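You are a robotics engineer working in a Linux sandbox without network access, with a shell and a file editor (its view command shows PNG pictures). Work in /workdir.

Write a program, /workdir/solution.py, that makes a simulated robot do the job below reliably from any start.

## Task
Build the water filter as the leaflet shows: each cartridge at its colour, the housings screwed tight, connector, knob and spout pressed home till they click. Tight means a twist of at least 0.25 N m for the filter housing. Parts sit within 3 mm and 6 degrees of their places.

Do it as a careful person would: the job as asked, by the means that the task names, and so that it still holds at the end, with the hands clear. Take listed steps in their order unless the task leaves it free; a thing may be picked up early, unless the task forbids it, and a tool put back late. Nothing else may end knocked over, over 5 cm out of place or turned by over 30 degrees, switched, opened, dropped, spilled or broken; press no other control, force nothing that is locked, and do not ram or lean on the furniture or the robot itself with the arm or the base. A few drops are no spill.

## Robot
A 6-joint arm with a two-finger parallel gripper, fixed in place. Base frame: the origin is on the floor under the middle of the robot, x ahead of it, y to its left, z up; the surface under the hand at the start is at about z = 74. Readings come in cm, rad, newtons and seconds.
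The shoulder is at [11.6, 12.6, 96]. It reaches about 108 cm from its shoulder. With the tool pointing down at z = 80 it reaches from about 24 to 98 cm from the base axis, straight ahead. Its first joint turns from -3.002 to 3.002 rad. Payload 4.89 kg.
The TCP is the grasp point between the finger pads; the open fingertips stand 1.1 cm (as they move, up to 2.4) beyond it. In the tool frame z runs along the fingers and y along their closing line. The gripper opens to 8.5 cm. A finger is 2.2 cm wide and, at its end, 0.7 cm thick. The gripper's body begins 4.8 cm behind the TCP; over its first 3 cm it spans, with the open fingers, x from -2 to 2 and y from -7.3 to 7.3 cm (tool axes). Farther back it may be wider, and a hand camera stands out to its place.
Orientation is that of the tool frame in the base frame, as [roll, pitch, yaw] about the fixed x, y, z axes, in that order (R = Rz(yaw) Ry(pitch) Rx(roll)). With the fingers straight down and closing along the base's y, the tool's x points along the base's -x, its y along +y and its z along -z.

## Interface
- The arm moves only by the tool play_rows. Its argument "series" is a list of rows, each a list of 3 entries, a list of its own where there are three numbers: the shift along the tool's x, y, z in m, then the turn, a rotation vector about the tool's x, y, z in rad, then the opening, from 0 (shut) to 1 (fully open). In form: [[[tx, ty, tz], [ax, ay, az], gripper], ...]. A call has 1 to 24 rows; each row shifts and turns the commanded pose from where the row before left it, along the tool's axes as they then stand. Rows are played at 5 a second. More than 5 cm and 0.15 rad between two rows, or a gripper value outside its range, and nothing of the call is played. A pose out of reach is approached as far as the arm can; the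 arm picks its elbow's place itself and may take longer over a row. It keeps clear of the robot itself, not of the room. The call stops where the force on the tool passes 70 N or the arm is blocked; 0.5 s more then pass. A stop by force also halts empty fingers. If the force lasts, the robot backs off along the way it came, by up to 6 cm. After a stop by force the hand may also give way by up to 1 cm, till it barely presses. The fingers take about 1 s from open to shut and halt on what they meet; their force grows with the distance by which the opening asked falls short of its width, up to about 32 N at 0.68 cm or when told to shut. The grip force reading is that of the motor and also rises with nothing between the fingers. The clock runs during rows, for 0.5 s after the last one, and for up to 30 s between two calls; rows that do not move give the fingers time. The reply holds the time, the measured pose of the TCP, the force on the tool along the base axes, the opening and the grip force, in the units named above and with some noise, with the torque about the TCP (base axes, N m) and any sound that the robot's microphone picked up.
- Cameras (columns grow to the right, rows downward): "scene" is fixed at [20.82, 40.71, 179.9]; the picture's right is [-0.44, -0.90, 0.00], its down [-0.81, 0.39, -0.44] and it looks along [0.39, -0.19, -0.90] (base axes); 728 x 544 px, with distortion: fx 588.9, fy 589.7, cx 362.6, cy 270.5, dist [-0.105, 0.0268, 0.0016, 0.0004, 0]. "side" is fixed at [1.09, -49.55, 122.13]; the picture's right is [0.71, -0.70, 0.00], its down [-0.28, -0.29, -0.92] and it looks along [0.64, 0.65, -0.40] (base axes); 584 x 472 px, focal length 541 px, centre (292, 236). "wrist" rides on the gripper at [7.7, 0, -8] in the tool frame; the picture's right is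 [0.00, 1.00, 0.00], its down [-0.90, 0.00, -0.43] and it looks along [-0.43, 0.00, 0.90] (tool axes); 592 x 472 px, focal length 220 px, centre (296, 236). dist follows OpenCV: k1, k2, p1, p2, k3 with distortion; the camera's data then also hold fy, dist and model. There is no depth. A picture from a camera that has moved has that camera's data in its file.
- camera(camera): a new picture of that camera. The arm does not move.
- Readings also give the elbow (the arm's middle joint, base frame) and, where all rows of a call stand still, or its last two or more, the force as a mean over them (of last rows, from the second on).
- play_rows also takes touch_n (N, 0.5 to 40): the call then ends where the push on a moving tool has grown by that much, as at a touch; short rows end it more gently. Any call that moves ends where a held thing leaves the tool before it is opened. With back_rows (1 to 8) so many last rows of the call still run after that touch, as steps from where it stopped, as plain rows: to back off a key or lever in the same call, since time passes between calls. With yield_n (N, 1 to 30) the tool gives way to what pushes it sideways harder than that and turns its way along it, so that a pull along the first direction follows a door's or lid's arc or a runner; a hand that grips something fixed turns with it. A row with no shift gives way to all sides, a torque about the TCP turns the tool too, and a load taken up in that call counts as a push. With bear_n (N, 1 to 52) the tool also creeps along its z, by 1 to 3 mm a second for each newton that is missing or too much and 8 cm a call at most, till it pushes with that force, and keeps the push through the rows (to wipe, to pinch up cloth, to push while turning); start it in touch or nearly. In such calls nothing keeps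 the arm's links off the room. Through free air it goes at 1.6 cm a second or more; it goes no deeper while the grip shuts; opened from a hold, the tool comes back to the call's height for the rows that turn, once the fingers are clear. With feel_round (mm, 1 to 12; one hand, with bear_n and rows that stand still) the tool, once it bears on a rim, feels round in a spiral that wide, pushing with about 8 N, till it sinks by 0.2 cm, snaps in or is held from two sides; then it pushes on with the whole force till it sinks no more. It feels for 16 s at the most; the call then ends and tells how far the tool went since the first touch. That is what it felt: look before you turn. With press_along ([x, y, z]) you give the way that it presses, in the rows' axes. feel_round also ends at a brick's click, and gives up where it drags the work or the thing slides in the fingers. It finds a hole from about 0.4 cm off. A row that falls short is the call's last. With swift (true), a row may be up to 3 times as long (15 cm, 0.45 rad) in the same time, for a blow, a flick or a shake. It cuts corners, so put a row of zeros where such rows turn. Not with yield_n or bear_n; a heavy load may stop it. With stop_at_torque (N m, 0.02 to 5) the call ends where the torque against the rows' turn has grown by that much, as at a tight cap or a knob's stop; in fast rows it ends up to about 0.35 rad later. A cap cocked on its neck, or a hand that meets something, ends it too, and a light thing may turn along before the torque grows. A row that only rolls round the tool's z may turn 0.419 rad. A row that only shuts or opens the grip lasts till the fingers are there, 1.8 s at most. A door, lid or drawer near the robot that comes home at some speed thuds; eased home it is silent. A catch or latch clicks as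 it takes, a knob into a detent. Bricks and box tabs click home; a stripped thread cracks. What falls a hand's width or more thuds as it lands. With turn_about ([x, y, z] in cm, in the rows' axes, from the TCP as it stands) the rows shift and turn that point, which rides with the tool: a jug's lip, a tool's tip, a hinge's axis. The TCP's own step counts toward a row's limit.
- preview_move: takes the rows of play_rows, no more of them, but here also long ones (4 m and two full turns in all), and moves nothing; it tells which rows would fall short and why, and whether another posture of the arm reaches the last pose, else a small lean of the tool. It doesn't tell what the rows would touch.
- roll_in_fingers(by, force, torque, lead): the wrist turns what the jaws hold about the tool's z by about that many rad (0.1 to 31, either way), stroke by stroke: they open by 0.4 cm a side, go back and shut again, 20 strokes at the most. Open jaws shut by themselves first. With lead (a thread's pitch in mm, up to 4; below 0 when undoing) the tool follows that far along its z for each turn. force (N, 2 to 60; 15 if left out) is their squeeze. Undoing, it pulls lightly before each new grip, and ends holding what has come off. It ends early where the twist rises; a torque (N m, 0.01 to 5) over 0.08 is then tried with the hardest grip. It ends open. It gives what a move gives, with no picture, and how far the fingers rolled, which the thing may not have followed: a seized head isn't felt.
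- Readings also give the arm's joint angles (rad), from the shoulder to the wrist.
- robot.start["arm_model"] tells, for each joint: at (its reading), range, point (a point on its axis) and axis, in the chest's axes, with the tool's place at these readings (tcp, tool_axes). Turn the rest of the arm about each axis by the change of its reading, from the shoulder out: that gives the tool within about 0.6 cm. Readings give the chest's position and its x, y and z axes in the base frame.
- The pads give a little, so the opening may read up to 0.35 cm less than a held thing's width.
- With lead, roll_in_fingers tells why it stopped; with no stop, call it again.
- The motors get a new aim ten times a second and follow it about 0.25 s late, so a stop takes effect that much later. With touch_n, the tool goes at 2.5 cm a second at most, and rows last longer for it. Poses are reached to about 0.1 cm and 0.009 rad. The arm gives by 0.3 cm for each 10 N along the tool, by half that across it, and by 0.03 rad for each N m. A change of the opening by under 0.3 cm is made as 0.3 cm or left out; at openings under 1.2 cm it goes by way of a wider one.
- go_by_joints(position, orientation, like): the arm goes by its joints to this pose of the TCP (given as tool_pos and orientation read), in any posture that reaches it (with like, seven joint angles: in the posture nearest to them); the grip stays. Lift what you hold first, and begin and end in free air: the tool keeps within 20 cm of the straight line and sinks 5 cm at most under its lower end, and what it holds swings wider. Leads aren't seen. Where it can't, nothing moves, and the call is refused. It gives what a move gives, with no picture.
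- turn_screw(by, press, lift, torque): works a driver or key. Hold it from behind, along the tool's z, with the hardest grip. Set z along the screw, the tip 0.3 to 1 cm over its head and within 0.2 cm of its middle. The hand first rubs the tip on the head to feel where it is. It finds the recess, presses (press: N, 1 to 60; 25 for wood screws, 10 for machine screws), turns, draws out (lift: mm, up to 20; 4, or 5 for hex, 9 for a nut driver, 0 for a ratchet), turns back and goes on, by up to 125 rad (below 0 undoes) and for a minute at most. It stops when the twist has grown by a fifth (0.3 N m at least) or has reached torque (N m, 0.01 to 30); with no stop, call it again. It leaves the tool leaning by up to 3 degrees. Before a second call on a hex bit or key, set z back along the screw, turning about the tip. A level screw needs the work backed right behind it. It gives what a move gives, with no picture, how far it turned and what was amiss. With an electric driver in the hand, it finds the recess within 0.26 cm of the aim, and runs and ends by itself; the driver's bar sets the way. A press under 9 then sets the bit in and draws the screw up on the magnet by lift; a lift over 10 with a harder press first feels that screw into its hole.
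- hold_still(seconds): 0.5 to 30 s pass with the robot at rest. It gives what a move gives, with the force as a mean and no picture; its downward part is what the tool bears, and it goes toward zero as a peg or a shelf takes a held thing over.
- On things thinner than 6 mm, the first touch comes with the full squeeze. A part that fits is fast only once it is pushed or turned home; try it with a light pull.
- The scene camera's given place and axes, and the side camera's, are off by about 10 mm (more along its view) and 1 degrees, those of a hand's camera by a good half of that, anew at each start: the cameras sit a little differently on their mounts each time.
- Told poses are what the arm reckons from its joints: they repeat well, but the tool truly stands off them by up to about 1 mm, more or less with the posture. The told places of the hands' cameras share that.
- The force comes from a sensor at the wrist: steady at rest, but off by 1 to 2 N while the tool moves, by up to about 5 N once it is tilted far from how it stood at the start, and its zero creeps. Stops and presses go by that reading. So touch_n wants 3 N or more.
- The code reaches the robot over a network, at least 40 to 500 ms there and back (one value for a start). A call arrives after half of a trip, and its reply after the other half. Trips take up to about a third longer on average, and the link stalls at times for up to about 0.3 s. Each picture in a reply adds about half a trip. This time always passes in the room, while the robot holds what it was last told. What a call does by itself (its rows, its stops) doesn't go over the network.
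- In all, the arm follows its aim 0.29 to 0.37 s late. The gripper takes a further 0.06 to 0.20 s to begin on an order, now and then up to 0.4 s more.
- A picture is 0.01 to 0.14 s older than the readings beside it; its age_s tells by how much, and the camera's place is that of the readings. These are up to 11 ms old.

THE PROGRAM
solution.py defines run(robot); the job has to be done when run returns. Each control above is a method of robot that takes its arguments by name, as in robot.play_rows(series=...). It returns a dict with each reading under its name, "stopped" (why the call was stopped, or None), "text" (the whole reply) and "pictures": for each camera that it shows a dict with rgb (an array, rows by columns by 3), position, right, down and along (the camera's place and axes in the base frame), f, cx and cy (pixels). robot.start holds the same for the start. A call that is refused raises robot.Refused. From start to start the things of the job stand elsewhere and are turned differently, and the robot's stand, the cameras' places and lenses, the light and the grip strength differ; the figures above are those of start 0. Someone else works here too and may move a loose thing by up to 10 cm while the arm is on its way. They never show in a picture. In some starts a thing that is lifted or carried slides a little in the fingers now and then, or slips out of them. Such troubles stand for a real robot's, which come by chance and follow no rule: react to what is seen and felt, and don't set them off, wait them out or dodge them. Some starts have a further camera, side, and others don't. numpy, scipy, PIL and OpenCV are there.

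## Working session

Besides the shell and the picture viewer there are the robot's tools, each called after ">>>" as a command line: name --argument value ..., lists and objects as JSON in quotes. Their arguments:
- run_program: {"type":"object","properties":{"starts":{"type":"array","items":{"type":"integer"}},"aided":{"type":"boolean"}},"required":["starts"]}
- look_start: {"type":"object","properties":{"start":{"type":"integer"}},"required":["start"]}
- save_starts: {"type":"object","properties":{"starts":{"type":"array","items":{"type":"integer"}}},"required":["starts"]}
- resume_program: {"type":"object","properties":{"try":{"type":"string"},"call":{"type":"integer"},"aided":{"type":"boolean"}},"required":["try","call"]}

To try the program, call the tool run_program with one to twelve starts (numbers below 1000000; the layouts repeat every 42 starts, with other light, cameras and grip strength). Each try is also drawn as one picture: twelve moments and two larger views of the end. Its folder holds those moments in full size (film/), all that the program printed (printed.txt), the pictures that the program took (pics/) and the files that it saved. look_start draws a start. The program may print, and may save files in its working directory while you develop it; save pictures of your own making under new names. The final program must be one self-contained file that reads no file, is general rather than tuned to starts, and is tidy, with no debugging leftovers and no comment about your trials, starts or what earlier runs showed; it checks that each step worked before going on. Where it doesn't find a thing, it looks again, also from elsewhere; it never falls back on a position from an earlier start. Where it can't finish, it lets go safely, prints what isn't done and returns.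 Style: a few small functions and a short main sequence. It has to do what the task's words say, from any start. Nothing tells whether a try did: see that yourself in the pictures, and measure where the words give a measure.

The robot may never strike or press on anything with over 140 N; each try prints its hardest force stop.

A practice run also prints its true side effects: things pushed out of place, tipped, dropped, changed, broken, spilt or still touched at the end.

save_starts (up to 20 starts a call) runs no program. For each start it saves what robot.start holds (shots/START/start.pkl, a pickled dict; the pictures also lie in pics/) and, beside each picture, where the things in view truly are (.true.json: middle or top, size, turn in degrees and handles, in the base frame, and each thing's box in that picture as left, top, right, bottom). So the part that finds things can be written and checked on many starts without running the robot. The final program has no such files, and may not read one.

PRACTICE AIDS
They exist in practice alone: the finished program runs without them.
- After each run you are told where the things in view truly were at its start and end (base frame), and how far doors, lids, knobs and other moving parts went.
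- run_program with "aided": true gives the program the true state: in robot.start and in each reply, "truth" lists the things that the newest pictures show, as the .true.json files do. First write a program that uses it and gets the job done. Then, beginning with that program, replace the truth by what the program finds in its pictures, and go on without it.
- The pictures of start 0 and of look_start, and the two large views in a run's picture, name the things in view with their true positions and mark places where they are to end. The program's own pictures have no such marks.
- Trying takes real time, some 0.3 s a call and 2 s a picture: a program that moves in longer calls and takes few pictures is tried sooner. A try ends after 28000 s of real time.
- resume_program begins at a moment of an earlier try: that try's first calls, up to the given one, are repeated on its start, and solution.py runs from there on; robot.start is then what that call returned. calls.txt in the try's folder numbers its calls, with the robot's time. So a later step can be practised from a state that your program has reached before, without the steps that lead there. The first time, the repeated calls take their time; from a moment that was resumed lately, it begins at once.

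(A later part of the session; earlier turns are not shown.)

```bash
cd /workdir; cat dev/src/70_work.py
```

```text
# ---------------------------------------------------------------- handling

def loose_parts(job, step):
    """The loose parts of a step's kind, the handiest first."""
    home = apply(job.world.frames["base"], step.home)
    return sorted((part for part in job.world.parts if part.name == step.name and not part.fitted),
                  key=lambda part: (np.linalg.norm(part.place - home) > 5, part.snags, abs(part.axis[2]) < 0.7,
                                    np.linalg.norm(part.place - SHOULDER)))


def find_loose(job, step):
    """A loose part of the step's kind, and close pictures of it."""
    if not loose_parts(job, step):
        search_everywhere(job)
    for offsets in ([(-3, 7), (-3, -7)], [(-11, -4), (2, 5)]) * 3:
        for part in loose_parts(job, step)[:1]:
            views = inspect(job, part, offsets)
            if views:
                return part, views
    raise Setback(f"the {step.name} was not found")


def holding(job):
    return job.held is not None and job.arm.opening > KINDS[job.held.name].width - 0.4


def check_hold(job):
    if not holding(job):
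        raise Setback(f"the {job.held.name} slipped out of the fingers")


def draw_out(job, way):
    """Lifts the held part, but lets go of it where it is stuck."""
    stuck, name = job.arm.feel(shifted(job.arm.aim, way), 10), job.held.name
    check_hold(job)
    if stuck:
        let_go(job)
        raise Setback(f"the {name} is stuck")


def pick(job, grasp, views):
    """Grips a part, after a last look from right above it."""
    arm, part, width = job.arm, grasp.part, KINDS[grasp.part.name].width
    arm.asked = min(width + grasp.gap, FULL_OPENING)
    job.travel(drawn_in(shifted(grasp.tool, HOVER * Z)))
    view, covers = job.snap(), job.world.covers(part.place, part)
    slack = (0.1, 0.1, 0.04, 0.01, 0.01, 0.01)
    seen = examine(part.name, part.pose, views + [view], covers, slack, (4, 3, 2, 1.5))
    if examine(part.name, seen.pose, [view], covers, slack, (3, 2)).score < 0.22 and not part.snags:
        part.snags += 1
        raise Setback(f"the {part.name} is no longer there")
    goal = seen.pose @ inverse(part.pose) @ grasp.tool
    arm.settle(shifted(goal, min(HOVER - 1, part.shape.radius * 2 + 1) * Z))
    if arm.feel(shifted(goal, -0.22 * Z * (part.shape is SEAL)), 4) and np.linalg.norm(arm.pose[:3, 3] - goal[:3, 3]) > 0.3:
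        raise Setback(f"the fingers met something on their way to the {part.name}")
    arm.grip(max(width - 1.2, 0))
    if abs(arm.opening - width) > 0.4:
        raise Setback(f"the fingers did not get the {part.name}")
    job.held, job.grip = part, inverse(arm.pose) @ goal @ grasp.grip
    job.grip[1, 3] = grasp.grip[1, 3]


def tool_for(job, frame, above=0.0):
    """The tool pose that puts the held part at a frame, or some way above it."""
    return shifted(frame @ inverse(job.grip), above * Z)


def let_go(job, rise=HOVER):
    """Opens the fingers and lifts them off. They leave the spout lengthwise, since one may be under its arc."""
    arm, part, job.held = job.arm, job.held, None
    part.pose = arm.pose @ job.grip
    arm.grip(KINDS[part.name].width + 0.9)
    clear = shifted(arm.aim, -3.5 * arm.aim[:3, 2] if part.shape is SPOUT else 0.5 * Z)
    arm.move(clear, drawn_in(shifted(clear, (rise - 0.5) * Z)))


def set_down(job, goal):
    """Sets the held part on the table."""
    job.travel(tool_for(job, goal, 4))
    check_hold(job)
    follow_grip(job, job.snap())
    job.arm.move(tool_for(job, goal, 0.8))
    job.arm.feel(tool_for(job, goal, -0.6), 3, 0.2)
    check_hold(job)
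    let_go(job)


def poke(job, tools):
    """Moves the shut fingers gently through some poses, as far as they get, and lifts them off."""
    job.arm.asked = 0.0
    job.travel(drawn_in(shifted(tools[0], HOVER * Z)))
    job.arm.settle(shifted(tools[0], 3 * Z))
    for tool in tools:
        if job.arm.feel(tool, 9, 0.3):
            break
    job.arm.move(drawn_in(shifted(job.arm.aim, HOVER * Z)))


def press_seal(job, seal, home):
    """Strokes the high side of a seal down that hangs on the rim of its neck."""
    outward = unit(-seal.axis * np.sign(seal.axis[2]) * [1, 1, 0])
    start = poking(job.world, home + 2.3 * outward + 2.2 * Z, outward)
    if start is not None:
        poke(job, [start, shifted(start, 0.75 * outward - 0.7 * Z), shifted(start, 0.75 * outward - 1.7 * Z)])
    seal.snags += 1


def nudge(job, part):
    start, end = plan_nudge(job.world, part)
    poke(job, [start, end])
    part.pose = shifted(part.pose, 0.7 * (end - start)[:3, 3])


def take(job, step, part, views):
    """Takes a part, or brings it nearer to that. Returns whether it is now held so that it can go to its seat."""
    grasp = plan_grasp(job.world, part, step)
    if grasp.tool is None:
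        part.snags += 1
        if part.snags > 1:
            nudge(job, part)
        return False
    pick(job, grasp, views)
    draw_out(job, 2.5 * (part.axis if part.shape is SPOUT and part.axis[2] > 0.95 else Z))
    job.seat = inverse(job.world.frames["base"]) @ grasp.goal
    if not grasp.seats:
        set_down(job, grasp.goal)
    return grasp.seats


def fetch(job, step):
    """Returns a part for the step. Either it is held and ready for its seat, or it rests there under the hand."""
    for _ in range(9):
        part, views = find_loose(job, step)
        home = apply(job.world.frames["base"], step.home)
        there = not step.push and np.hypot(*(part.place - home)[:2]) < 0.5 and part.snags < 3
        if there and abs(part.axis[2]) > np.cos(0.09) and part.place[2] - home[2] < (1.4 if part.shape is HOUSING else 0.3):
            part.snags += 1
            job.travel(rolled(part.place + (part.shape.top + HOVER) * Z, -Z, 0))
            return part
        if there and part.shape is SEAL:
            press_seal(job, part, home)
        elif take(job, step, part, views):
            return part
    raise Setback(f"the {step.name} could not be taken the right way up")


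# ---------------------------------------------------------------- fitting the parts

def line_up(job, step):
    """Brings the held part just over its seat, by what the camera sees of both. Returns the seat's pose."""
    frames = job.world.frames
    for above, go in ((step.lead + 5, job.travel), (step.lead + 1.2, lambda tool: job.arm.feel(tool, 6))):
        go(tool_for(job, frames["base"] @ job.seat, above))
        check_hold(job)
        view = job.snap()
        follow_grip(job, view)
        if not follow_base(job, [view]):
            refind_base(job)
            job.travel(tool_for(job, frames["base"] @ job.seat, step.lead + 5))
        tool = tool_for(job, frames["base"] @ job.seat)
        if body_clearance(job.world, tool, job.held) < 0.2 or not reachable(tool):
            raise Setback(f"the {step.name} has turned in the fingers")
    job.arm.settle(tool_for(job, frames["base"] @ job.seat, step.lead + 0.4))
    return frames["base"] @ job.seat


def short_of(job, goal):
    """How far the held part stands above a pose."""
    return (job.arm.pose @ job.grip)[2, 3] - goal[2, 3]


def lower(job, goal, height, force, step):
    """Moves the held part straight to a height above a pose. Returns whether it met something on the way."""
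    met = job.arm.feel(shifted(job.arm.aim, (height - short_of(job, goal)) * Z), force, step)
    check_hold(job)
    return met


def insert(job, step, goal, spiral):
    """Lowers the held part into its seat, and presses it till it clicks where it is that kind. Returns whether it is home."""
    arm, clicks = job.arm, job.arm.clicks
    met = arm.feel(tool_for(job, goal, step.lead - 0.8), 4, 0.2)
    check_hold(job)
    if step.push and not met:
        arm.feel(tool_for(job, goal), 4, 0.3)
    if step.push or met and short_of(job, goal) > step.lead - 0.55:
        arm.play([arm.aim] * 4, bear_n=step.push or 6, feel_round=spiral, press_along=(-arm.aim[2, :3]).tolist())
    if step.push:
        return arm.clicks > clicks
    if short_of(job, goal) > 0.25 or not met:
        lower(job, goal, -0.3, 4, 0.4)
    check_hold(job)
    return short_of(job, goal) < (2.5 if step.name == "housing" else 0.35)


def tap_in(job, step, goal):
    """Taps the spout's foot round the socket's mouth, mainly along the pads. Returns whether it has entered."""
    spots = [0.16 * np.array([column + row % 2 / 2, 0.87 * row]) for column, row in product(range(-4, 5), range(-2, 3))]
    for spot in sorted(spots, key=lambda spot: np.hypot(spot[0], 1.6 * spot[1]))[:25]:
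        above = short_of(job, goal) + 0.35 * spot.any()
        aside = shifted(goal, pad_axes(job.arm.pose)[:, :2] @ spot)
        job.arm.move(shifted(job.arm.aim, 0.35 * spot.any() * Z), tool_for(job, aside, above))
        lower(job, goal, step.lead - 0.9, 5, 0.2)
        if short_of(job, goal) < step.lead - 0.6:
            return True
    return False


def insert_spout(job, step, goal):
    """The spout is too long for feeling round under pressure, which would swing it in the fingers."""
    clicks = job.arm.clicks
    for force in (step.push, step.push + 7) if tap_in(job, step, goal) else ():
        lower(job, goal, 0.7, 5, 0.3)
        lower(job, goal, -1.3, force, 0.1)
        if job.arm.clicks > clicks:
            return True
    return False


def drop_seal(job, goal):
    """Hooks the seal's far side over the neck, draws it back, and lowers it till the inner finger nearly touches the rim."""
    outward = unit((goal[:3, 3] - tool_for(job, goal)[:3, 3]) * [1, 1, 0])
    dipped = pose(goal[:3, 3] - 0.4 * Z, turn(0.12 * np.cross(Z, outward)) @ goal[:3, :3])
    job.arm.settle(tool_for(job, shifted(dipped, 0.08 * outward), 0.7))
    job.arm.feel(tool_for(job, shifted(dipped, 0.08 * outward), 0.15), 3, 0.2)
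    job.arm.feel(tool_for(job, shifted(dipped, -0.08 * outward), -0.2), 3, 0.1)


def seat(job, step):
    """Puts the held part in its seat, lining it up anew where it does not go in."""
    if step.name == "seal":
        return drop_seal(job, line_up(job, step))
    for spiral in (3, 4, 5):
        goal = line_up(job, step)
        if insert_spout(job, step, goal) if step.name == "spout" else insert(job, step, goal, spiral):
            return
        draw_out(job, max(step.lead + 1 - short_of(job, goal), 1) * Z)
    raise Setback(f"the {step.name} did not go home")


def grip_housing(job, place, roll):
    """Turns the open hand to one end of its range, and takes a housing by its top. Returns the twist that reads idle."""
    arm = job.arm
    arm.grip(KINDS["housing"].width + 1.0)
    arm.move(rolled(place + 4.0 * Z, -Z, roll_of(arm.aim)))
    arm.roll(roll - roll_of(arm.aim), 0.41)
    idle = arm.twist
    arm.grip(0)
    if abs(arm.opening - KINDS["housing"].width) > 0.4:
        raise Setback("the fingers did not get the housing")
    return idle


def tighten(job, idle):
    """Turns slowly till the housing resists, then in small steps. Returns whether it is tight, or the wrist at its end."""
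    arm, met = job.arm, False
    for _ in range(40):
        if arm.twist - idle > TIGHT or roll_of(arm.pose) > 2.8:
            break
        met = met or arm.twist - idle > 0.15
        if met:
            arm.roll(0.02, 0.03, bear_n=12)
        else:
            met = bool(arm.roll(min(0.7, 2.85 - roll_of(arm.pose)), 0.03, bear_n=12, stop_at_torque=0.15))
    return arm.twist - idle > TIGHT


def screw(job, housing, place):
    """Screws down a housing that stands on its neck, stroke by stroke. Where it binds early, it is undone again."""
    arm, tight = job.arm, False
    while not tight and housing.turned < 2 * THREAD_TURN:
        idle = grip_housing(job, place - min(housing.turned, THREAD_TURN) * THREAD_PITCH / (2 * np.pi) * Z, -2.8)
        quick = min(5.6, THREAD_TURN - 1.5 - housing.turned)
        if quick < 1 or arm.roll(quick, 0.35, bear_n=6, stop_at_torque=0.2) or quick < 5:
            tight = tighten(job, idle)
        housing.turned += roll_of(arm.pose) + 2.8
    if tight and housing.turned > 0.7 * THREAD_TURN:
        return arm.grip(KINDS["housing"].width + 1.0)
    for _ in range(int(housing.turned / 5.6) + 1 if tight else 0):
        grip_housing(job, place, 2.8)
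        arm.roll(-5.6, 0.35)
    housing.turned, housing.snags = 0.0, housing.snags + 1
    raise Setback("the housing did not take its thread")


def fit_part(job, step):
    """Does one step. A click or the twist proves the parts that go fast; the others are checked with the camera."""
    part = job.held or fetch(job, step)
    if job.held:
        seat(job, step)
        part.fitted = step if step.push else None
        let_go(job, 0.5 if part.shape is HOUSING else HOVER)
    if part.shape is HOUSING:
        screw(job, part, seat_of(job.world, step)[:3, 3])
        part.fitted = step
        job.arm.move(shifted(job.arm.aim, HOVER * Z))
    if part.fitted:
        part.pose = job.world.frames["base"] @ pose(step.home)
        follow_base(job, [job.snap()], (0.3, 0.3, 0.05, 0.001, 0.001, 0.03), (8, 6, 4, 3, 2, 1.5))
    elif confirm(job, step, part, [job.snap()]):
        part.fitted = step
    else:
        raise Setback(f"the {step.name} does not sit right")


def put_aside(job):
    """Stands the held part on the bench."""
    part, frame = job.held, job.arm.pose @ job.grip
    set_down(job, pose(bench(job.world, part)[0] - part.shape.bottom * Z, swing(frame[:3, 2], Z) @ frame[:3, :3]))


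def recover(job, failures):
    """Frees the hand after a setback, and looks for a part that was lost. The spout, which can't stand, is kept a while."""
    arm, part, place = job.arm, job.held, job.arm.pose[:3, 3] * [1, 1, 0] + TABLE * Z
    arm.grip(arm.asked)
    if not holding(job):
        job.held = None
        job.world.parts = [other for other in job.world.parts if other is not part]
        arm.grip(arm.opening + 1.0)
    arm.play(line(arm.aim, drawn_in(shifted(arm.aim, 3 * Z))))
    if job.held and (part.shape is not SPOUT or failures > 2):
        put_aside(job)
    elif part and not job.held:
        search_near(job, place)
        audit(job)


def open_steps(job):
    return [step for step in STEPS if not any(part.fitted is step for part in job.world.parts)]


def build(job):
    """Takes the steps in their order, with several attempts at each."""
    failures, checked = 0, False
    while open_steps(job):
        try:
            if failures:
                recover(job, failures)
            if open_steps(job)[0].name == "housing" and not checked:
                audit(job)
                checked = True
            fit_part(job, open_steps(job)[0])
            failures = 0
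        except Exception:
            failures += 1
            if failures > 7:
                raise


def withdraw(job):
    """Puts down what the hand still holds, and takes the hand away from the work."""
    if holding(job):
        put_aside(job)
    if job.surveys:
        job.travel(rest_pose(job.world))


def run(robot):
    job = Job(robot)
    for stage in ((take_stock, build), (withdraw,)):
        try:
            for work in stage:
                work(job)
        except Exception as reason:
            print(f"Stopped because {reason}.")
    left = open_steps(job)
    print(f"Not done: {', '.join(step.name for step in left)}." if left else "The filter is built.")
```

```bash
cd /workdir; cat dev/src/30_vision.py dev/src/35_shapes.py dev/src/40_find.py
```

```text
# ---------------------------------------------------------------- pictures and outline fitting

PALM_EDGE = np.array([2.0, 0.0, -4.8])


def gripper_links(opening):
    """The gripper's links on the +y side as (y0, z0, y1, z1, radius, half width in x), in the tool frame."""
    y, tip = opening / 2, tip_depth(opening)
    swung = np.arcsin((y - 0.57) / 5.75)
    knuckle = (3.06 + 3.18 * np.cos(0.57 - swung), -8.35 + 3.18 * np.sin(0.57 - swung))
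    return [(y + 0.37, tip - 0.37, y + 0.37, tip - 3.75, 0.37, 1.1),
            (y + 0.7, tip - 2.6, y + 2.55, tip - 5.1, 0.55, 1.4),
            (y + 2.55, tip - 5.1, *knuckle, 0.6, 1.4),
            (*knuckle, 3.06, -8.35, 0.6, 1.4),
            (y + 0.75, tip - 4.45, 1.32, -7.75, 0.6, 1.95)]


def link_corners(opening):
    for y0, z0, y1, z1, radius, width in gripper_links(opening):
        way = unit(np.array([0, y1 - y0, z1 - z0])) * radius
        across = np.cross(X, way)
        ends = [np.array([0, y0, z0]) - way, np.array([0, y1, z1]) + way]
        corners = np.array([end + a * across + b * width * X for end in ends for a in (1, -1) for b in (1, -1)])
        yield corners
        yield corners * [1, -1, 1]


def camera_pose(picture):
    axes = np.array([picture["right"], picture["down"], picture["along"]]).T
    return pose(picture["position"], Rotation.from_matrix(axes).as_matrix())


class View:
    """A picture with its camera. For the hand's camera, the tool pose, the mount and the opening are given."""

    def __init__(self, picture, tool=None, mount=None, opening=0.0):
        self.focal = np.array([picture["f"], picture.get("fy", picture["f"])])
        self.centre = np.array([picture["cx"], picture["cy"]]) - 0.5
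        self.rgb = np.ascontiguousarray(picture["rgb"])
        if "dist" in picture:
            matrix = np.array([[self.focal[0], 0, self.centre[0]], [0, self.focal[1], self.centre[1]], [0, 0, 1]])
            self.rgb = cv2.undistort(self.rgb, matrix, np.array(picture["dist"], float))
        self.image = cv2.GaussianBlur(np.sqrt(self.rgb.astype(np.float32) / 255), (0, 0), 0.6)
        self.tool, self.opening = tool, opening
        self.place(camera_pose(picture) if tool is None else tool @ mount)

    def place(self, camera):
        self.pose, self.eye = camera, camera[:3, 3]
        self.free = np.ones(self.rgb.shape[:2], np.uint8)
        if self.tool is not None:
            for corners in link_corners(self.opening):
                hull = cv2.convexHull(self.project(apply(self.tool, corners)).clip(-3000, 3000).astype(np.int32))
                cv2.fillConvexPoly(self.free, hull, 0)
            self.free = cv2.erode(self.free, np.ones((7, 7), np.uint8))

    def project(self, points):
        local = (points - self.eye) @ self.pose[:3, :3]
        return local[..., :2] / np.maximum(local[..., 2:], 0.3) * self.focal + self.centre

    def shows(self, points, covers=()):
        """Which points lie in the picture, and neither behind the fingers nor behind one of the covers."""
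        pixels, size = self.project(points), np.array(self.rgb.shape[1::-1])
        inside = ((pixels > 3) & (pixels < size - 4)).all(-1)
        column, row = np.moveaxis(pixels.clip(0, size - 1).astype(int), -1, 0)
        clear = self.free[row, column] > 0
        if self.tool is not None:
            clear |= np.abs(apply(inverse(self.tool), points)[..., 1]) < self.opening / 2 - 0.1
            clear &= row < self.project(apply(self.tool, PALM_EDGE))[1]
        for shape, place in covers:
            clear &= ~shape.hides(apply(inverse(place), points), apply(inverse(place), self.eye))
        return inside & clear


def sample(image, pixels, method=cv2.INTER_LINEAR):
    """The image's values at an array of pixels of any shape."""
    flat = pixels.reshape(-1, 2).astype(np.float32)
    count = len(flat)
    flat = np.resize(flat, (count // 1024 + 1, 1024, 2)) if count else np.zeros((1, 1, 2), np.float32)
    values = cv2.remap(image, flat, None, method, borderMode=cv2.BORDER_REPLICATE)
    return values.reshape(-1, *image.shape[2:])[:count].reshape(*pixels.shape[:-1], *image.shape[2:])


def circle(centre, radius, count):
    """Points of a level circle and their outward directions."""
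    angles = (np.arange(count) + 0.5) * 2 * np.pi / count
    outward = np.c_[np.cos(angles), np.sin(angles), np.zeros(count)]
    return np.asarray(centre) + radius * outward, outward


def find_edges(view, points, tangents, outward, polarity, reach):
    """For each outline point: the normal in the picture, the offset along it to the best edge, and its strength."""
    pixels = view.project(points)
    way = unit(view.project(points + 0.01 * tangents) - pixels)
    normal = way[:, ::-1] * [1, -1]
    normal *= np.where(((view.project(points + 0.01 * outward) - pixels) * normal).sum(1) < 0, -1, 1)[:, None]
    steps = np.arange(-reach - 0.75, reach + 0.76, 0.25)
    lines = pixels[:, None] + steps[:, None] * normal[:, None]
    colours = sum(sample(view.image, lines + k * way[:, None], cv2.INTER_CUBIC) for k in (-1, 0, 1)) / 3
    slope, steps = colours[:, 4:] - colours[:, :-4], steps[2:-2]
    strength = np.linalg.norm(slope, axis=2) * (slope.sum(2) * polarity[:, None] >= 0)
    peaks = (strength[:, 1:-1] >= strength[:, :-2]) & (strength[:, 1:-1] > strength[:, 2:])
    merit = peaks * np.sqrt(strength[:, 1:-1]) * np.exp(-0.7 * (steps[1:-1] / reach) ** 2)
    best, index = merit.argmax(1) + 1, np.arange(len(points))
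    before, peak, after = (strength[index, best + k] for k in (-1, 0, 1))
    offset = steps[best] + np.clip(0.125 * (before - after) / (before - 2 * peak + after - 1e-9), -0.25, 0.25)
    return normal, offset, peak * (merit.max(1) > 0)


def edge_equations(shape, frame, view, reach, covers=()):
    """Offsets to the outline's edges in pixels, their weights, and their slopes for moves of thing and camera."""
    points, tangents, outward, polarity = shape.outline(apply(inverse(frame), view.eye))
    seen = view.shows(apply(frame, points), covers)
    points, rotation = apply(frame, points[seen]), frame[:3, :3]
    normal, offset, strength = find_edges(view, points, tangents[seen] @ rotation.T, outward[seen] @ rotation.T, polarity[seen], reach)
    local = apply(inverse(view.pose), points)
    slope = normal * view.focal / local[:, 2:]
    slope = np.c_[slope, -(slope * local[:, :2]).sum(1) / local[:, 2]]
    moved = slope @ view.pose[:3, :3].T
    slopes = np.c_[moved, np.cross(points - frame[:3, 3], moved), -slope, -np.cross(local, slope)]
    return offset, np.clip((strength - 0.008) / 0.04, 0, 1), slopes


def fit(shape, frame, views, slack, reaches=(5, 4, 3, 2, 1.5, 1.5), mount=None, covers=()):
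    """Moves a shape until its outline lies on the pictures' edges.

    slack tells how far it may shift and turn about the base axes, as six standard deviations or as a covariance.
    With a mount, the hand camera's place is fitted too. covers are round things, as (shape, pose), that may hide
    edges. Returns the pose, the share of the outline that lies on edges, and the mount.
    """
    stiffness = np.diag(np.r_[np.zeros(6), [1.0] * 3, [2500.0] * 3] * (1 if mount is not None else 1e12))
    stiffness[:6, :6] = np.linalg.inv(slack if np.ndim(slack) == 2 else np.diag(np.square(slack)))
    total, match = np.zeros(12), 0.0
    for reach in reaches:
        offset, weight, slopes = map(np.concatenate, zip(*(edge_equations(shape, frame, view, reach, covers) for view in views)))
        if len(offset) < 12:
            return frame, 0.0, mount
        change = np.zeros(12)
        for scale in np.array([1, 0.5, 0.3, 0.3]) * reach:
            trust = 0.5 * weight / (1 + ((offset - slopes @ change) / scale) ** 2) ** 2
            change = np.linalg.solve(slopes.T @ (slopes * trust[:, None]) + stiffness, slopes.T @ (trust * offset) - stiffness @ total)
        total += change
        match = np.mean(weight * (np.abs(offset - slopes @ change) < 0.9))
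        frame = pose(frame[:3, 3] + change[:3], turn(change[3:6]) @ frame[:3, :3])
        if mount is not None:
            mount = mount @ pose(change[6:9], turn(change[9:]))
            for view in views:
                view.place(view.tool @ mount)
    return frame, match, mount


# ---------------------------------------------------------------- the shapes

def stroke(start, end, polarity=0, spacing=0.8):
    """A straight edge. The polarity is 1 where it is brighter on its right, -1 where darker and 0 where unknown."""
    start, span = np.array(start, float), np.subtract(end, start)
    count = int(np.linalg.norm(span) / spacing) + 1
    tangents = np.tile(unit(span), (count, 1))
    return start + np.outer((np.arange(count) + 0.5) / count, span), tangents, unit(np.cross(tangents, Z)), np.full(count, polarity)


def rim(centre, radius, count, polarity=0):
    points, outward = circle(centre, radius, count)
    return points, np.cross(Z, outward), outward, np.full(count, polarity)


def border(length, width, height, polarity, corner=0.5):
    """The four edges of a level rectangle."""
    x, y = length / 2, width / 2
    sides = [([corner - x, -y], [x - corner, -y]), ([x, corner - y], [x, y - corner])]
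    return [stroke([*(sign * np.array(a)), height], [*(sign * np.array(b)), height], polarity) for a, b in sides for sign in (1, -1)]


class Wire:
    """A shape whose edges are the same from wherever it is seen."""

    def __init__(self, *edges):
        self.edges = tuple(map(np.concatenate, zip(*edges)))

    def outline(self, eye):
        return self.edges


class Block:
    """A box between two corners."""

    def __init__(self, low, high):
        self.middle, self.half = np.add(high, low) / 2, np.subtract(high, low) / 2

    def distance(self, points):
        beyond = np.abs(points - self.middle) - self.half
        return np.linalg.norm(np.maximum(beyond, 0), axis=-1) + np.minimum(beyond.max(-1), 0)


class Lathe:
    """A round part: cylinders (bottom, top, radius) stacked along z, and the radius of a hole through them."""

    def __init__(self, pieces, hole=0.0, spacing=0.25):
        self.pieces, self.hole = np.array(pieces, float), hole
        self.bottom, self.top, self.radius = self.pieces[:, 0].min(), self.pieces[:, 1].max(), self.pieces[:, 2].max()
        rims = [(z, r) for bottom, top, r in pieces for z in (bottom, top)
                if not any(low <= z <= high and wider > r for low, high, wider in pieces)]
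        rims += [(z, hole) for z in (self.bottom, self.top) if hole]
        self.rim_points, self.rim_outward = map(np.vstack, zip(*(circle(z * Z, r, int(2 * np.pi * r / spacing) + 4) for z, r in rims)))
        self.skin = np.vstack([circle(z * Z, r, 16)[0] for bottom, top, r in pieces for z in np.linspace(bottom, top, int(top - bottom) + 2)])
        self.heights, self.radii = np.array([(z, r) for bottom, top, r in pieces for z in np.arange(bottom + spacing / 2, top, spacing)]).T
        bottom, top, radius = pieces[-1]
        levels = np.linspace(bottom, top, 9)[1::2] if hole < 0.5 * radius else [top - 0.15]
        self.core = np.vstack([circle(z * Z, (radius + hole) / 2, 32 // len(levels))[0] for z in levels])

    def distance(self, points):
        across = np.hypot(points[..., :1], points[..., 1:2]) - self.pieces[:, 2]
        beyond = np.maximum(self.pieces[:, 0] - points[..., 2:], points[..., 2:] - self.pieces[:, 1])
        solid = (np.hypot(np.maximum(across, 0), np.maximum(beyond, 0)) + np.minimum(np.maximum(across, beyond), 0)).min(-1)
        return np.maximum(solid, self.hole - np.hypot(points[..., 0], points[..., 1])) if self.hole else solid

    def hides(self, points, eye, margin=-0.02):
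        """Which points the part covers as seen from the eye, all in the part's frame."""
        ray = eye - points
        a = (ray[:, :2] ** 2).sum(1)[:, None] + 1e-9
        b = (ray[:, :2] * points[:, :2]).sum(1)[:, None] / a
        square = b ** 2 - ((points[:, :2] ** 2).sum(1)[:, None] - (self.pieces[:, 2] + margin) ** 2) / a
        root = np.sqrt(np.maximum(square, 0))
        low, high = ((self.pieces[:, k] + sign * margin - points[:, 2:]) / (ray[:, 2:] + 1e-9) for k, sign in ((0, -1), (1, 1)))
        enter = np.maximum(np.maximum(-b - root, np.minimum(low, high)), 0)
        leave = np.minimum(np.minimum(-b + root, np.maximum(low, high)), 1)
        walled = np.maximum(*(np.linalg.norm(points[:, None, :2] + share[..., None] * ray[:, None, :2], axis=2) for share in (enter, leave)))
        return ((enter < leave) & (walled > self.hole - margin)).any(1)

    def outline(self, eye):
        graze = np.arccos(np.minimum(self.radii / (np.hypot(*eye[:2]) + 1e-9), 1))
        angles = bearing(eye) + np.r_[graze, -graze]
        sides = np.c_[np.cos(angles), np.sin(angles), 0 * angles]
        points = np.vstack([self.rim_points, sides * np.tile(self.radii, 2)[:, None] + np.outer(np.tile(self.heights, 2), Z)])
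        tangents = np.vstack([np.cross(Z, self.rim_outward), np.tile(Z, (len(sides), 1))])
        seen = ~self.hides(points, eye) & np.r_[np.ones(len(self.rim_points), bool), np.tile(graze > 0.1, 2)]
        return points[seen], tangents[seen], np.vstack([self.rim_outward, sides])[seen], np.zeros(seen.sum())


class Ring(Lathe):
    """A ring of round cord."""

    def __init__(self, middle, cord):
        super().__init__([(-cord, cord, middle + cord)], middle - cord)
        self.core, self.outward = circle(0, middle, 80)
        self.skin = np.vstack([circle(z * Z, middle + r, 20)[0] for r, z in ((cord, 0), (-cord, 0), (0, cord), (0, -cord))])

    def outline(self, eye):
        tangents = np.cross(Z, self.outward)
        across = unit(np.cross(tangents, eye - self.core))
        outward = np.vstack([across, -across])
        return np.tile(self.core, (2, 1)) + self.top * outward, np.tile(tangents, (2, 1)), outward, np.zeros(len(outward))


def with_fittings(edges, fittings, eye):
    """Joins a body's edges and those of its round fittings, less what the fittings hide."""
    for shape, place in fittings:
        points, *rest = shape.outline(eye - place)
        edges = edges + [(points + place, *rest)]
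    edges = list(map(np.concatenate, zip(*edges)))
    hidden = np.any([shape.hides(edges[0] - place, eye - place) for shape, place in fittings], axis=0)
    return tuple(column[~hidden] for column in edges)


class Tube:
    """A tube that bends in the y-z plane, given by points on its middle line, with round fittings as (shape, place)."""

    def __init__(self, line, radius, fittings):
        self.core, self.radius, self.fittings, self.bottom = line, radius, fittings, 0.0
        bend, ring = np.cross(X, unit(np.gradient(line, axis=0))), circle(0, 1, 24)[1]
        self.normals = (ring[:, :1] * X + ring[:, 1:2] * bend[:, None]).reshape(-1, 3)
        self.wall = np.repeat(line, len(ring), axis=0) + radius * self.normals
        self.skin = np.vstack([self.wall.reshape(len(line), -1, 3)[::4, ::6].reshape(-1, 3), circle(0, radius, 4)[0]]
                              + [shape.skin[::2] + place for shape, place in fittings])

    def distance(self, points):
        return np.linalg.norm(points[..., None, :] - self.core[::2], axis=-1).min(-1) - self.radius - 0.05

    def hides(self, points, eye):
        way, offset = unit(eye - points)[:, None], self.core[2:-2] - points[:, None]
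        ahead = np.maximum((offset * way).sum(2, keepdims=True), 0)
        return (np.linalg.norm(offset - ahead * way, axis=2) < self.radius - 0.015).any(1)

    def outline(self, eye):
        rays = unit(eye - self.wall)
        grazed = np.abs((self.normals * rays).sum(1)) < 0.13
        sides = self.wall[grazed], unit(np.cross(self.normals, rays)[grazed]), self.normals[grazed], np.zeros(grazed.sum())
        edges = with_fittings([sides], self.fittings, eye)
        return tuple(column[~self.hides(edges[0], eye)] for column in edges)


class Slab:
    """A box with rounded edges, with level rims over it and round fittings as (shape, place)."""

    def __init__(self, length, width, heights, rounding, rims, fittings):
        self.sides = Wire(*border(length - 2 * rounding, width - 2 * rounding, 0, -1, 0.3))
        self.heights, self.rounding, self.rims, self.fittings = heights, rounding, rims, fittings

    def outline(self, eye):
        points, tangents, outward, polarity = self.sides.edges
        beside = ((eye - points) * outward).sum(1) > self.rounding
        core = points + np.outer(np.where(beside, self.heights[0] + self.rounding, self.heights[1] - self.rounding), Z)
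        across = unit(np.cross(tangents, eye - core))
        across *= np.sign((across * outward).sum(1))[:, None]
        return with_fittings([(core + self.rounding * across, tangents, across, polarity), *self.rims], self.fittings, eye)


# ---------------------------------------------------------------- the kit

# Places on the filter's base, whose x runs from the IN port to the knob and whose y points to its back.
DECK = 2.8
NECKS = [np.array([x, 0.0, 4.4]) for x in (-11.2, -2.7, 5.8)]
PORT = np.array([-16.62, 0.0, 4.0])
SOCKET = np.array([11.98, 1.6, 5.0])
STEM = np.array([16.0, -1.8, 4.2])
NECK_RIMS = [rim(neck, 2.02, 48, 1) for neck in NECKS]
SMALL_RIMS = [rim(PORT, 0.5, 14, 1), rim(PORT, 0.9, 20), rim(SOCKET, 0.6, 20, 1), rim(STEM, 0.35, 10)]
BASE_BORDER = border(37.05, 9.52, 2.5, -1)
BASE = Slab(37.05, 9.54, (0.3, DECK), 0.5, NECK_RIMS + [rim(STEM, 0.35, 10)],
            [(Lathe([(DECK - PORT[2], 0, 0.87)], 0.49, 0.2), PORT), (Lathe([(DECK - SOCKET[2], 0, 0.88)], 0.57, 0.2), SOCKET)])

RAIL = 0.7
SPOUT_HOLDER = np.array([8.0, -1.35, BOARD])
LEAFLET_LEAN = 0.47
LEAFLET_SIDE = 9 * turn(-LEAFLET_LEAN * X) @ Z

# The things that stay where they are: their edges, and their solids as (shape, pose).
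FURNISHINGS = {
    "base": (Wire(*NECK_RIMS, *SMALL_RIMS, *BASE_BORDER),
             [(Block([-18.5, -4.75, 0], [18.5, 4.75, DECK]), pose())]
             + [(Lathe([(0, 0.8, 0.55)]), pose(neck)) for neck in NECKS]
             + [(Lathe([(DECK - place[2], 0, radius)], hole), pose(place))
                for place, radius, hole in [(neck, 2.3, 2.0) for neck in NECKS] + [(PORT, 0.9, 0.5), (SOCKET, 0.9, 0.6), (STEM, 0.35, 0)]]),
    "seal board": (Wire(*border(21, 24, BOARD, -1)),
                   [(Block([-10.5, -12, 0], [10.5, 12, BOARD]), pose())]
                   + [(Block([-10.2, -0.3, 0], [10.2, 0.3, RAIL - 0.12]), pose([0, y, BOARD])) for y in (-9.3, -6.7)]),
    "spout board": (Wire(*border(23, 24, BOARD, -1)),
                    [(Block([-11.5, -12, 0], [11.5, 12, BOARD]), pose()),
                     (Lathe([(0, 1.0, 0.9)], hole=0.5), pose([-8, -8, BOARD])), (Lathe([(0, 1.7, 1.0)], hole=0.6), pose(SPOUT_HOLDER))]),
    "leaflet": (Wire(stroke([-21, 0, 0.15], [21, 0, 0.15], -1), stroke(21 * X, 21 * X + LEAFLET_SIDE, -1),
                     stroke(LEAFLET_SIDE - 21 * X, -21 * X, -1)),
                [(Block([-21.3, -0.3, 0], [21.3, 40, 30.2]), pose(rotation=turn(-LEAFLET_LEAN * X)))]),
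    "basket": (Wire(*border(22.4, 31.3, 7.2, 0, 3)), [(Block([-11.7, -16.2, 0], [11.7, 16.2, 9.0]), pose())]),
    "wall": (Wire(stroke([0, -25, 0], [0, 25, 0])), [(Block([-20, -80, 0], [0, 80, 100]), pose())]),
}

SPOUT_LINE = np.array([[0, 0, z] for z in np.arange(3.6, 12.5, 0.3)]
                      + [[0, 2.8 * np.cos(a) - 2.8, 12.6 + 2.8 * np.sin(a)] for a in np.linspace(0, np.pi, 45)])
SPOUT = Tube(SPOUT_LINE, 0.565, [(Lathe([(1.75, 4.05, 0.76)]), 0 * Y), (Lathe([(11.35, 12.58, 0.66)], spacing=0.15), -5.6 * Y)])
SPOUT_BOX = Block([-0.8, -6.3, 0], [0.8, 1.0, 16.1])
HOUSING = Lathe([(-4.9, -3.3, 2.82), (-3.3, 4.75, 2.65)], spacing=0.35)
CARTRIDGE = Lathe([(-4.25, 4.25, 1.85)], hole=0.58, spacing=0.3)
CAP = Lathe([(-0.6, 0.45, 2.19)])
SEAL = Ring(2.6, 0.24)
KNOB = Lathe([(-0.9, 0.8, 1.32)], spacing=0.2)
CONNECTOR = Lathe([(-2.0, -0.8, 0.485), (0.3, 1.8, 0.43), (-0.8, 0.3, 0.88)], spacing=0.15)
COLLAR = Lathe([(-0.6, 0.1, 1.69), (0.1, 0.61, 1.4)], hole=0.95, spacing=0.2)

# Each kind of part: how many there are, its shape, the width that the jaws take, the stretch of its axis where they
# take it, and its tint beside the table's with the spread of that tint: (log red/green, log blue/green, log brightness).
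Kind = namedtuple("Kind", "count shape width stretch tint spread")
KINDS = {
    "housing": Kind(3, HOUSING, 5.3, (1.2, 4.6), (-0.30, 0.31, 0.4), (0.08, 0.07, 0.45)),
    "sediment cartridge": Kind(1, CARTRIDGE, 3.7, (0.8, 4.2), (-0.18, 0.15, 0.75), (0.04, 0.045, 0.35)),
    "carbon cartridge": Kind(1, CARTRIDGE, 3.7, (0.8, 4.2), (-0.21, 0.32, -0.5), (0.06, 0.06, 0.35)),
    "mineral cartridge": Kind(1, CARTRIDGE, 3.7, (0.8, 4.2), (-0.73, -0.11, 0.05), (0.17, 0.1, 0.5)),
    "cap": Kind(3, CAP, 4.38, (-0.55, 0.45), (-0.69, 0.78, -0.05), (0.17, 0.17, 0.5)),
    "seal": Kind(3, SEAL, 0.6, (-0.2, 0.2), (0.58, 0.1, -0.15), (0.2, 0.1, 0.5)),
    "knob": Kind(1, KNOB, 2.64, (-0.85, 0.7), (-0.23, 0.31, -0.55), (0.06, 0.06, 0.5)),
    "connector": Kind(1, CONNECTOR, 1.8, (-0.8, 0.3), (-0.6, 0.73, -0.25), (0.17, 0.17, 0.6)),
    "collar": Kind(1, COLLAR, 3.3, (-0.6, 0.05), (-0.16, 0.21, -0.05), (0.07, 0.07, 0.6)),
    "spout": Kind(1, SPOUT, 1.16, (11.2, 14.0), (-0.15, 0.16, 0.2), (0.1, 0.12, 0.7)),
}
HOLLOWS = {"cap": (1.75, 2.05), "knob": (0.12, 0.8)}
SHINY = ("collar", "spout")
BOARD_TINT = np.array([-0.08, 0.04, 0.5])

# The leaflet's steps in their order: the part, where its origin ends on the base, how far above that the hand brings
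# it, how far before that it enters, and the push that sends it home.
Step = namedtuple("Step", "name home early lead push")
STEPS = ([Step("seal", neck - 1.4 * Z, 1.8, 0.3, 0) for neck in NECKS]
         + [Step(f"{filling} cartridge", neck + 2.65 * Z, 0, 2.4, 0) for filling, neck in zip(("sediment", "carbon", "mineral"), NECKS)]
         + [Step("cap", neck + 6.6 * Z, 0, 0.9, 0) for neck in NECKS]
         + [Step("housing", neck + 3.7 * Z, 0.9, 7.5, 0) for neck in NECKS]
         + [Step("knob", STEM - 0.3 * Z, 0, 1.2, 25), Step("connector", PORT + 0.83 * Z, 0, 1.2, 25),
            Step("collar", SOCKET - 1.6 * Z, 0, 2.2, 0), Step("spout", SOCKET - 2.25 * Z, 0, 2.25, 19)])
THREAD_PITCH = 0.3
THREAD_TURN = 6 * np.pi
TIGHT = 0.45


# ---------------------------------------------------------------- finding things

class Plan:
    """A level grid of places on the table, between two corners given in a frame."""

    def __init__(self, frame, low, high, cell):
        self.frame, self.low, self.cell = frame, np.array(low, float), cell
        x, y = np.meshgrid(np.arange(low[0], high[0], cell), np.arange(low[1], high[1], cell))
        self.points, self.shape = apply(frame, np.dstack([x, y, 0 * x])), x.shape

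    def peaks(self, merit, apart, count):
        """The places and grid indices of the highest local maxima."""
        top = (merit == ndimage.maximum_filter(merit, 2 * int(apart / self.cell) + 1)) & (merit > 0)
        cells = np.argwhere(top)[np.argsort(-merit[top])[:count]]
        return [(self.points[tuple(cell)], tuple(cell)) for cell in cells]


def edge_evidence(views, plan, height):
    """How clearly the pictures get brighter at each place on a level plane, in each of 16 directions."""
    points = plan.points + height * Z
    ways = np.array([heading(angle)[:2] for angle in np.arange(16) * np.pi / 8], np.float32)
    total, count = np.zeros((*plan.shape, 16), np.float32), np.full(plan.shape, 0.5, np.float32)
    for view in views:
        nearness = np.minimum(1, (35 / np.linalg.norm(points - view.eye, axis=2)) ** 2) * view.shows(points) if view.tool is not None \
            else view.shows(points)
        if nearness.any():
            grey = sample(cv2.GaussianBlur(view.image.mean(2), (0, 0), 1.0), view.project(points))
            slope = np.dstack(np.gradient(grey)[::-1])
            size = np.linalg.norm(slope, axis=2, keepdims=True)
            total += np.maximum(slope / (size + 1e-6) @ ways.T, 0) ** 6 * size / (size + 0.015) * nearness[..., None].astype(np.float32)
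            count += nearness
    return np.moveaxis(total / count[..., None], 2, 0)


def search(wire, views, plan, yaws, count):
    """The poses on the table at which a shape's edges are best borne out."""
    points, _, outward, polarity = (part[::len(wire.edges[0]) // 90 + 1] for part in wire.edges)
    margin = int(np.linalg.norm(points[:, :2], axis=1).max() / plan.cell) + 1
    wide = Plan(plan.frame, plan.low - margin * plan.cell, plan.low + (np.array(plan.shape[::-1]) + margin) * plan.cell, plan.cell)
    levels = np.round(points[:, 2] / 0.6) * 0.6
    evidence = {level: edge_evidence(views, wide, level) for level in set(levels)}
    merit = np.zeros((len(yaws), *plan.shape), np.float32)
    for layer, yaw in zip(merit, yaws):
        cells = np.round(points @ turn(yaw * Z).T / plan.cell).astype(int) + margin
        for (column, row, _), way, sign, level in zip(cells, outward, polarity, levels):
            facing = int(np.round((bearing(way) + yaw) * 8 / np.pi))
            for side in ([0, 8], [0], [8])[sign]:
                layer += evidence[level][(facing + side) % 16, row:row + plan.shape[0], column:column + plan.shape[1]]
    return [pose(place, plan.frame[:3, :3] @ turn(yaws[merit[:, row, column].argmax()] * Z))
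            for place, (row, column) in plan.peaks(merit.max(0), 2.0, count)]


def find_wire(wire, views, plan, yaws, height_slack=0.1):
    """The best pose of a shape that stands on the table, and the share of its edges that were found."""
    slack = [1, 1, height_slack, 0.003, 0.003, 0.05]
    fits = [fit(wire, frame, views, slack)[:2] for frame in search(wire, views, plan, yaws, 3)]
    return max(fits, key=lambda result: result[1], default=(None, 0.0))
```

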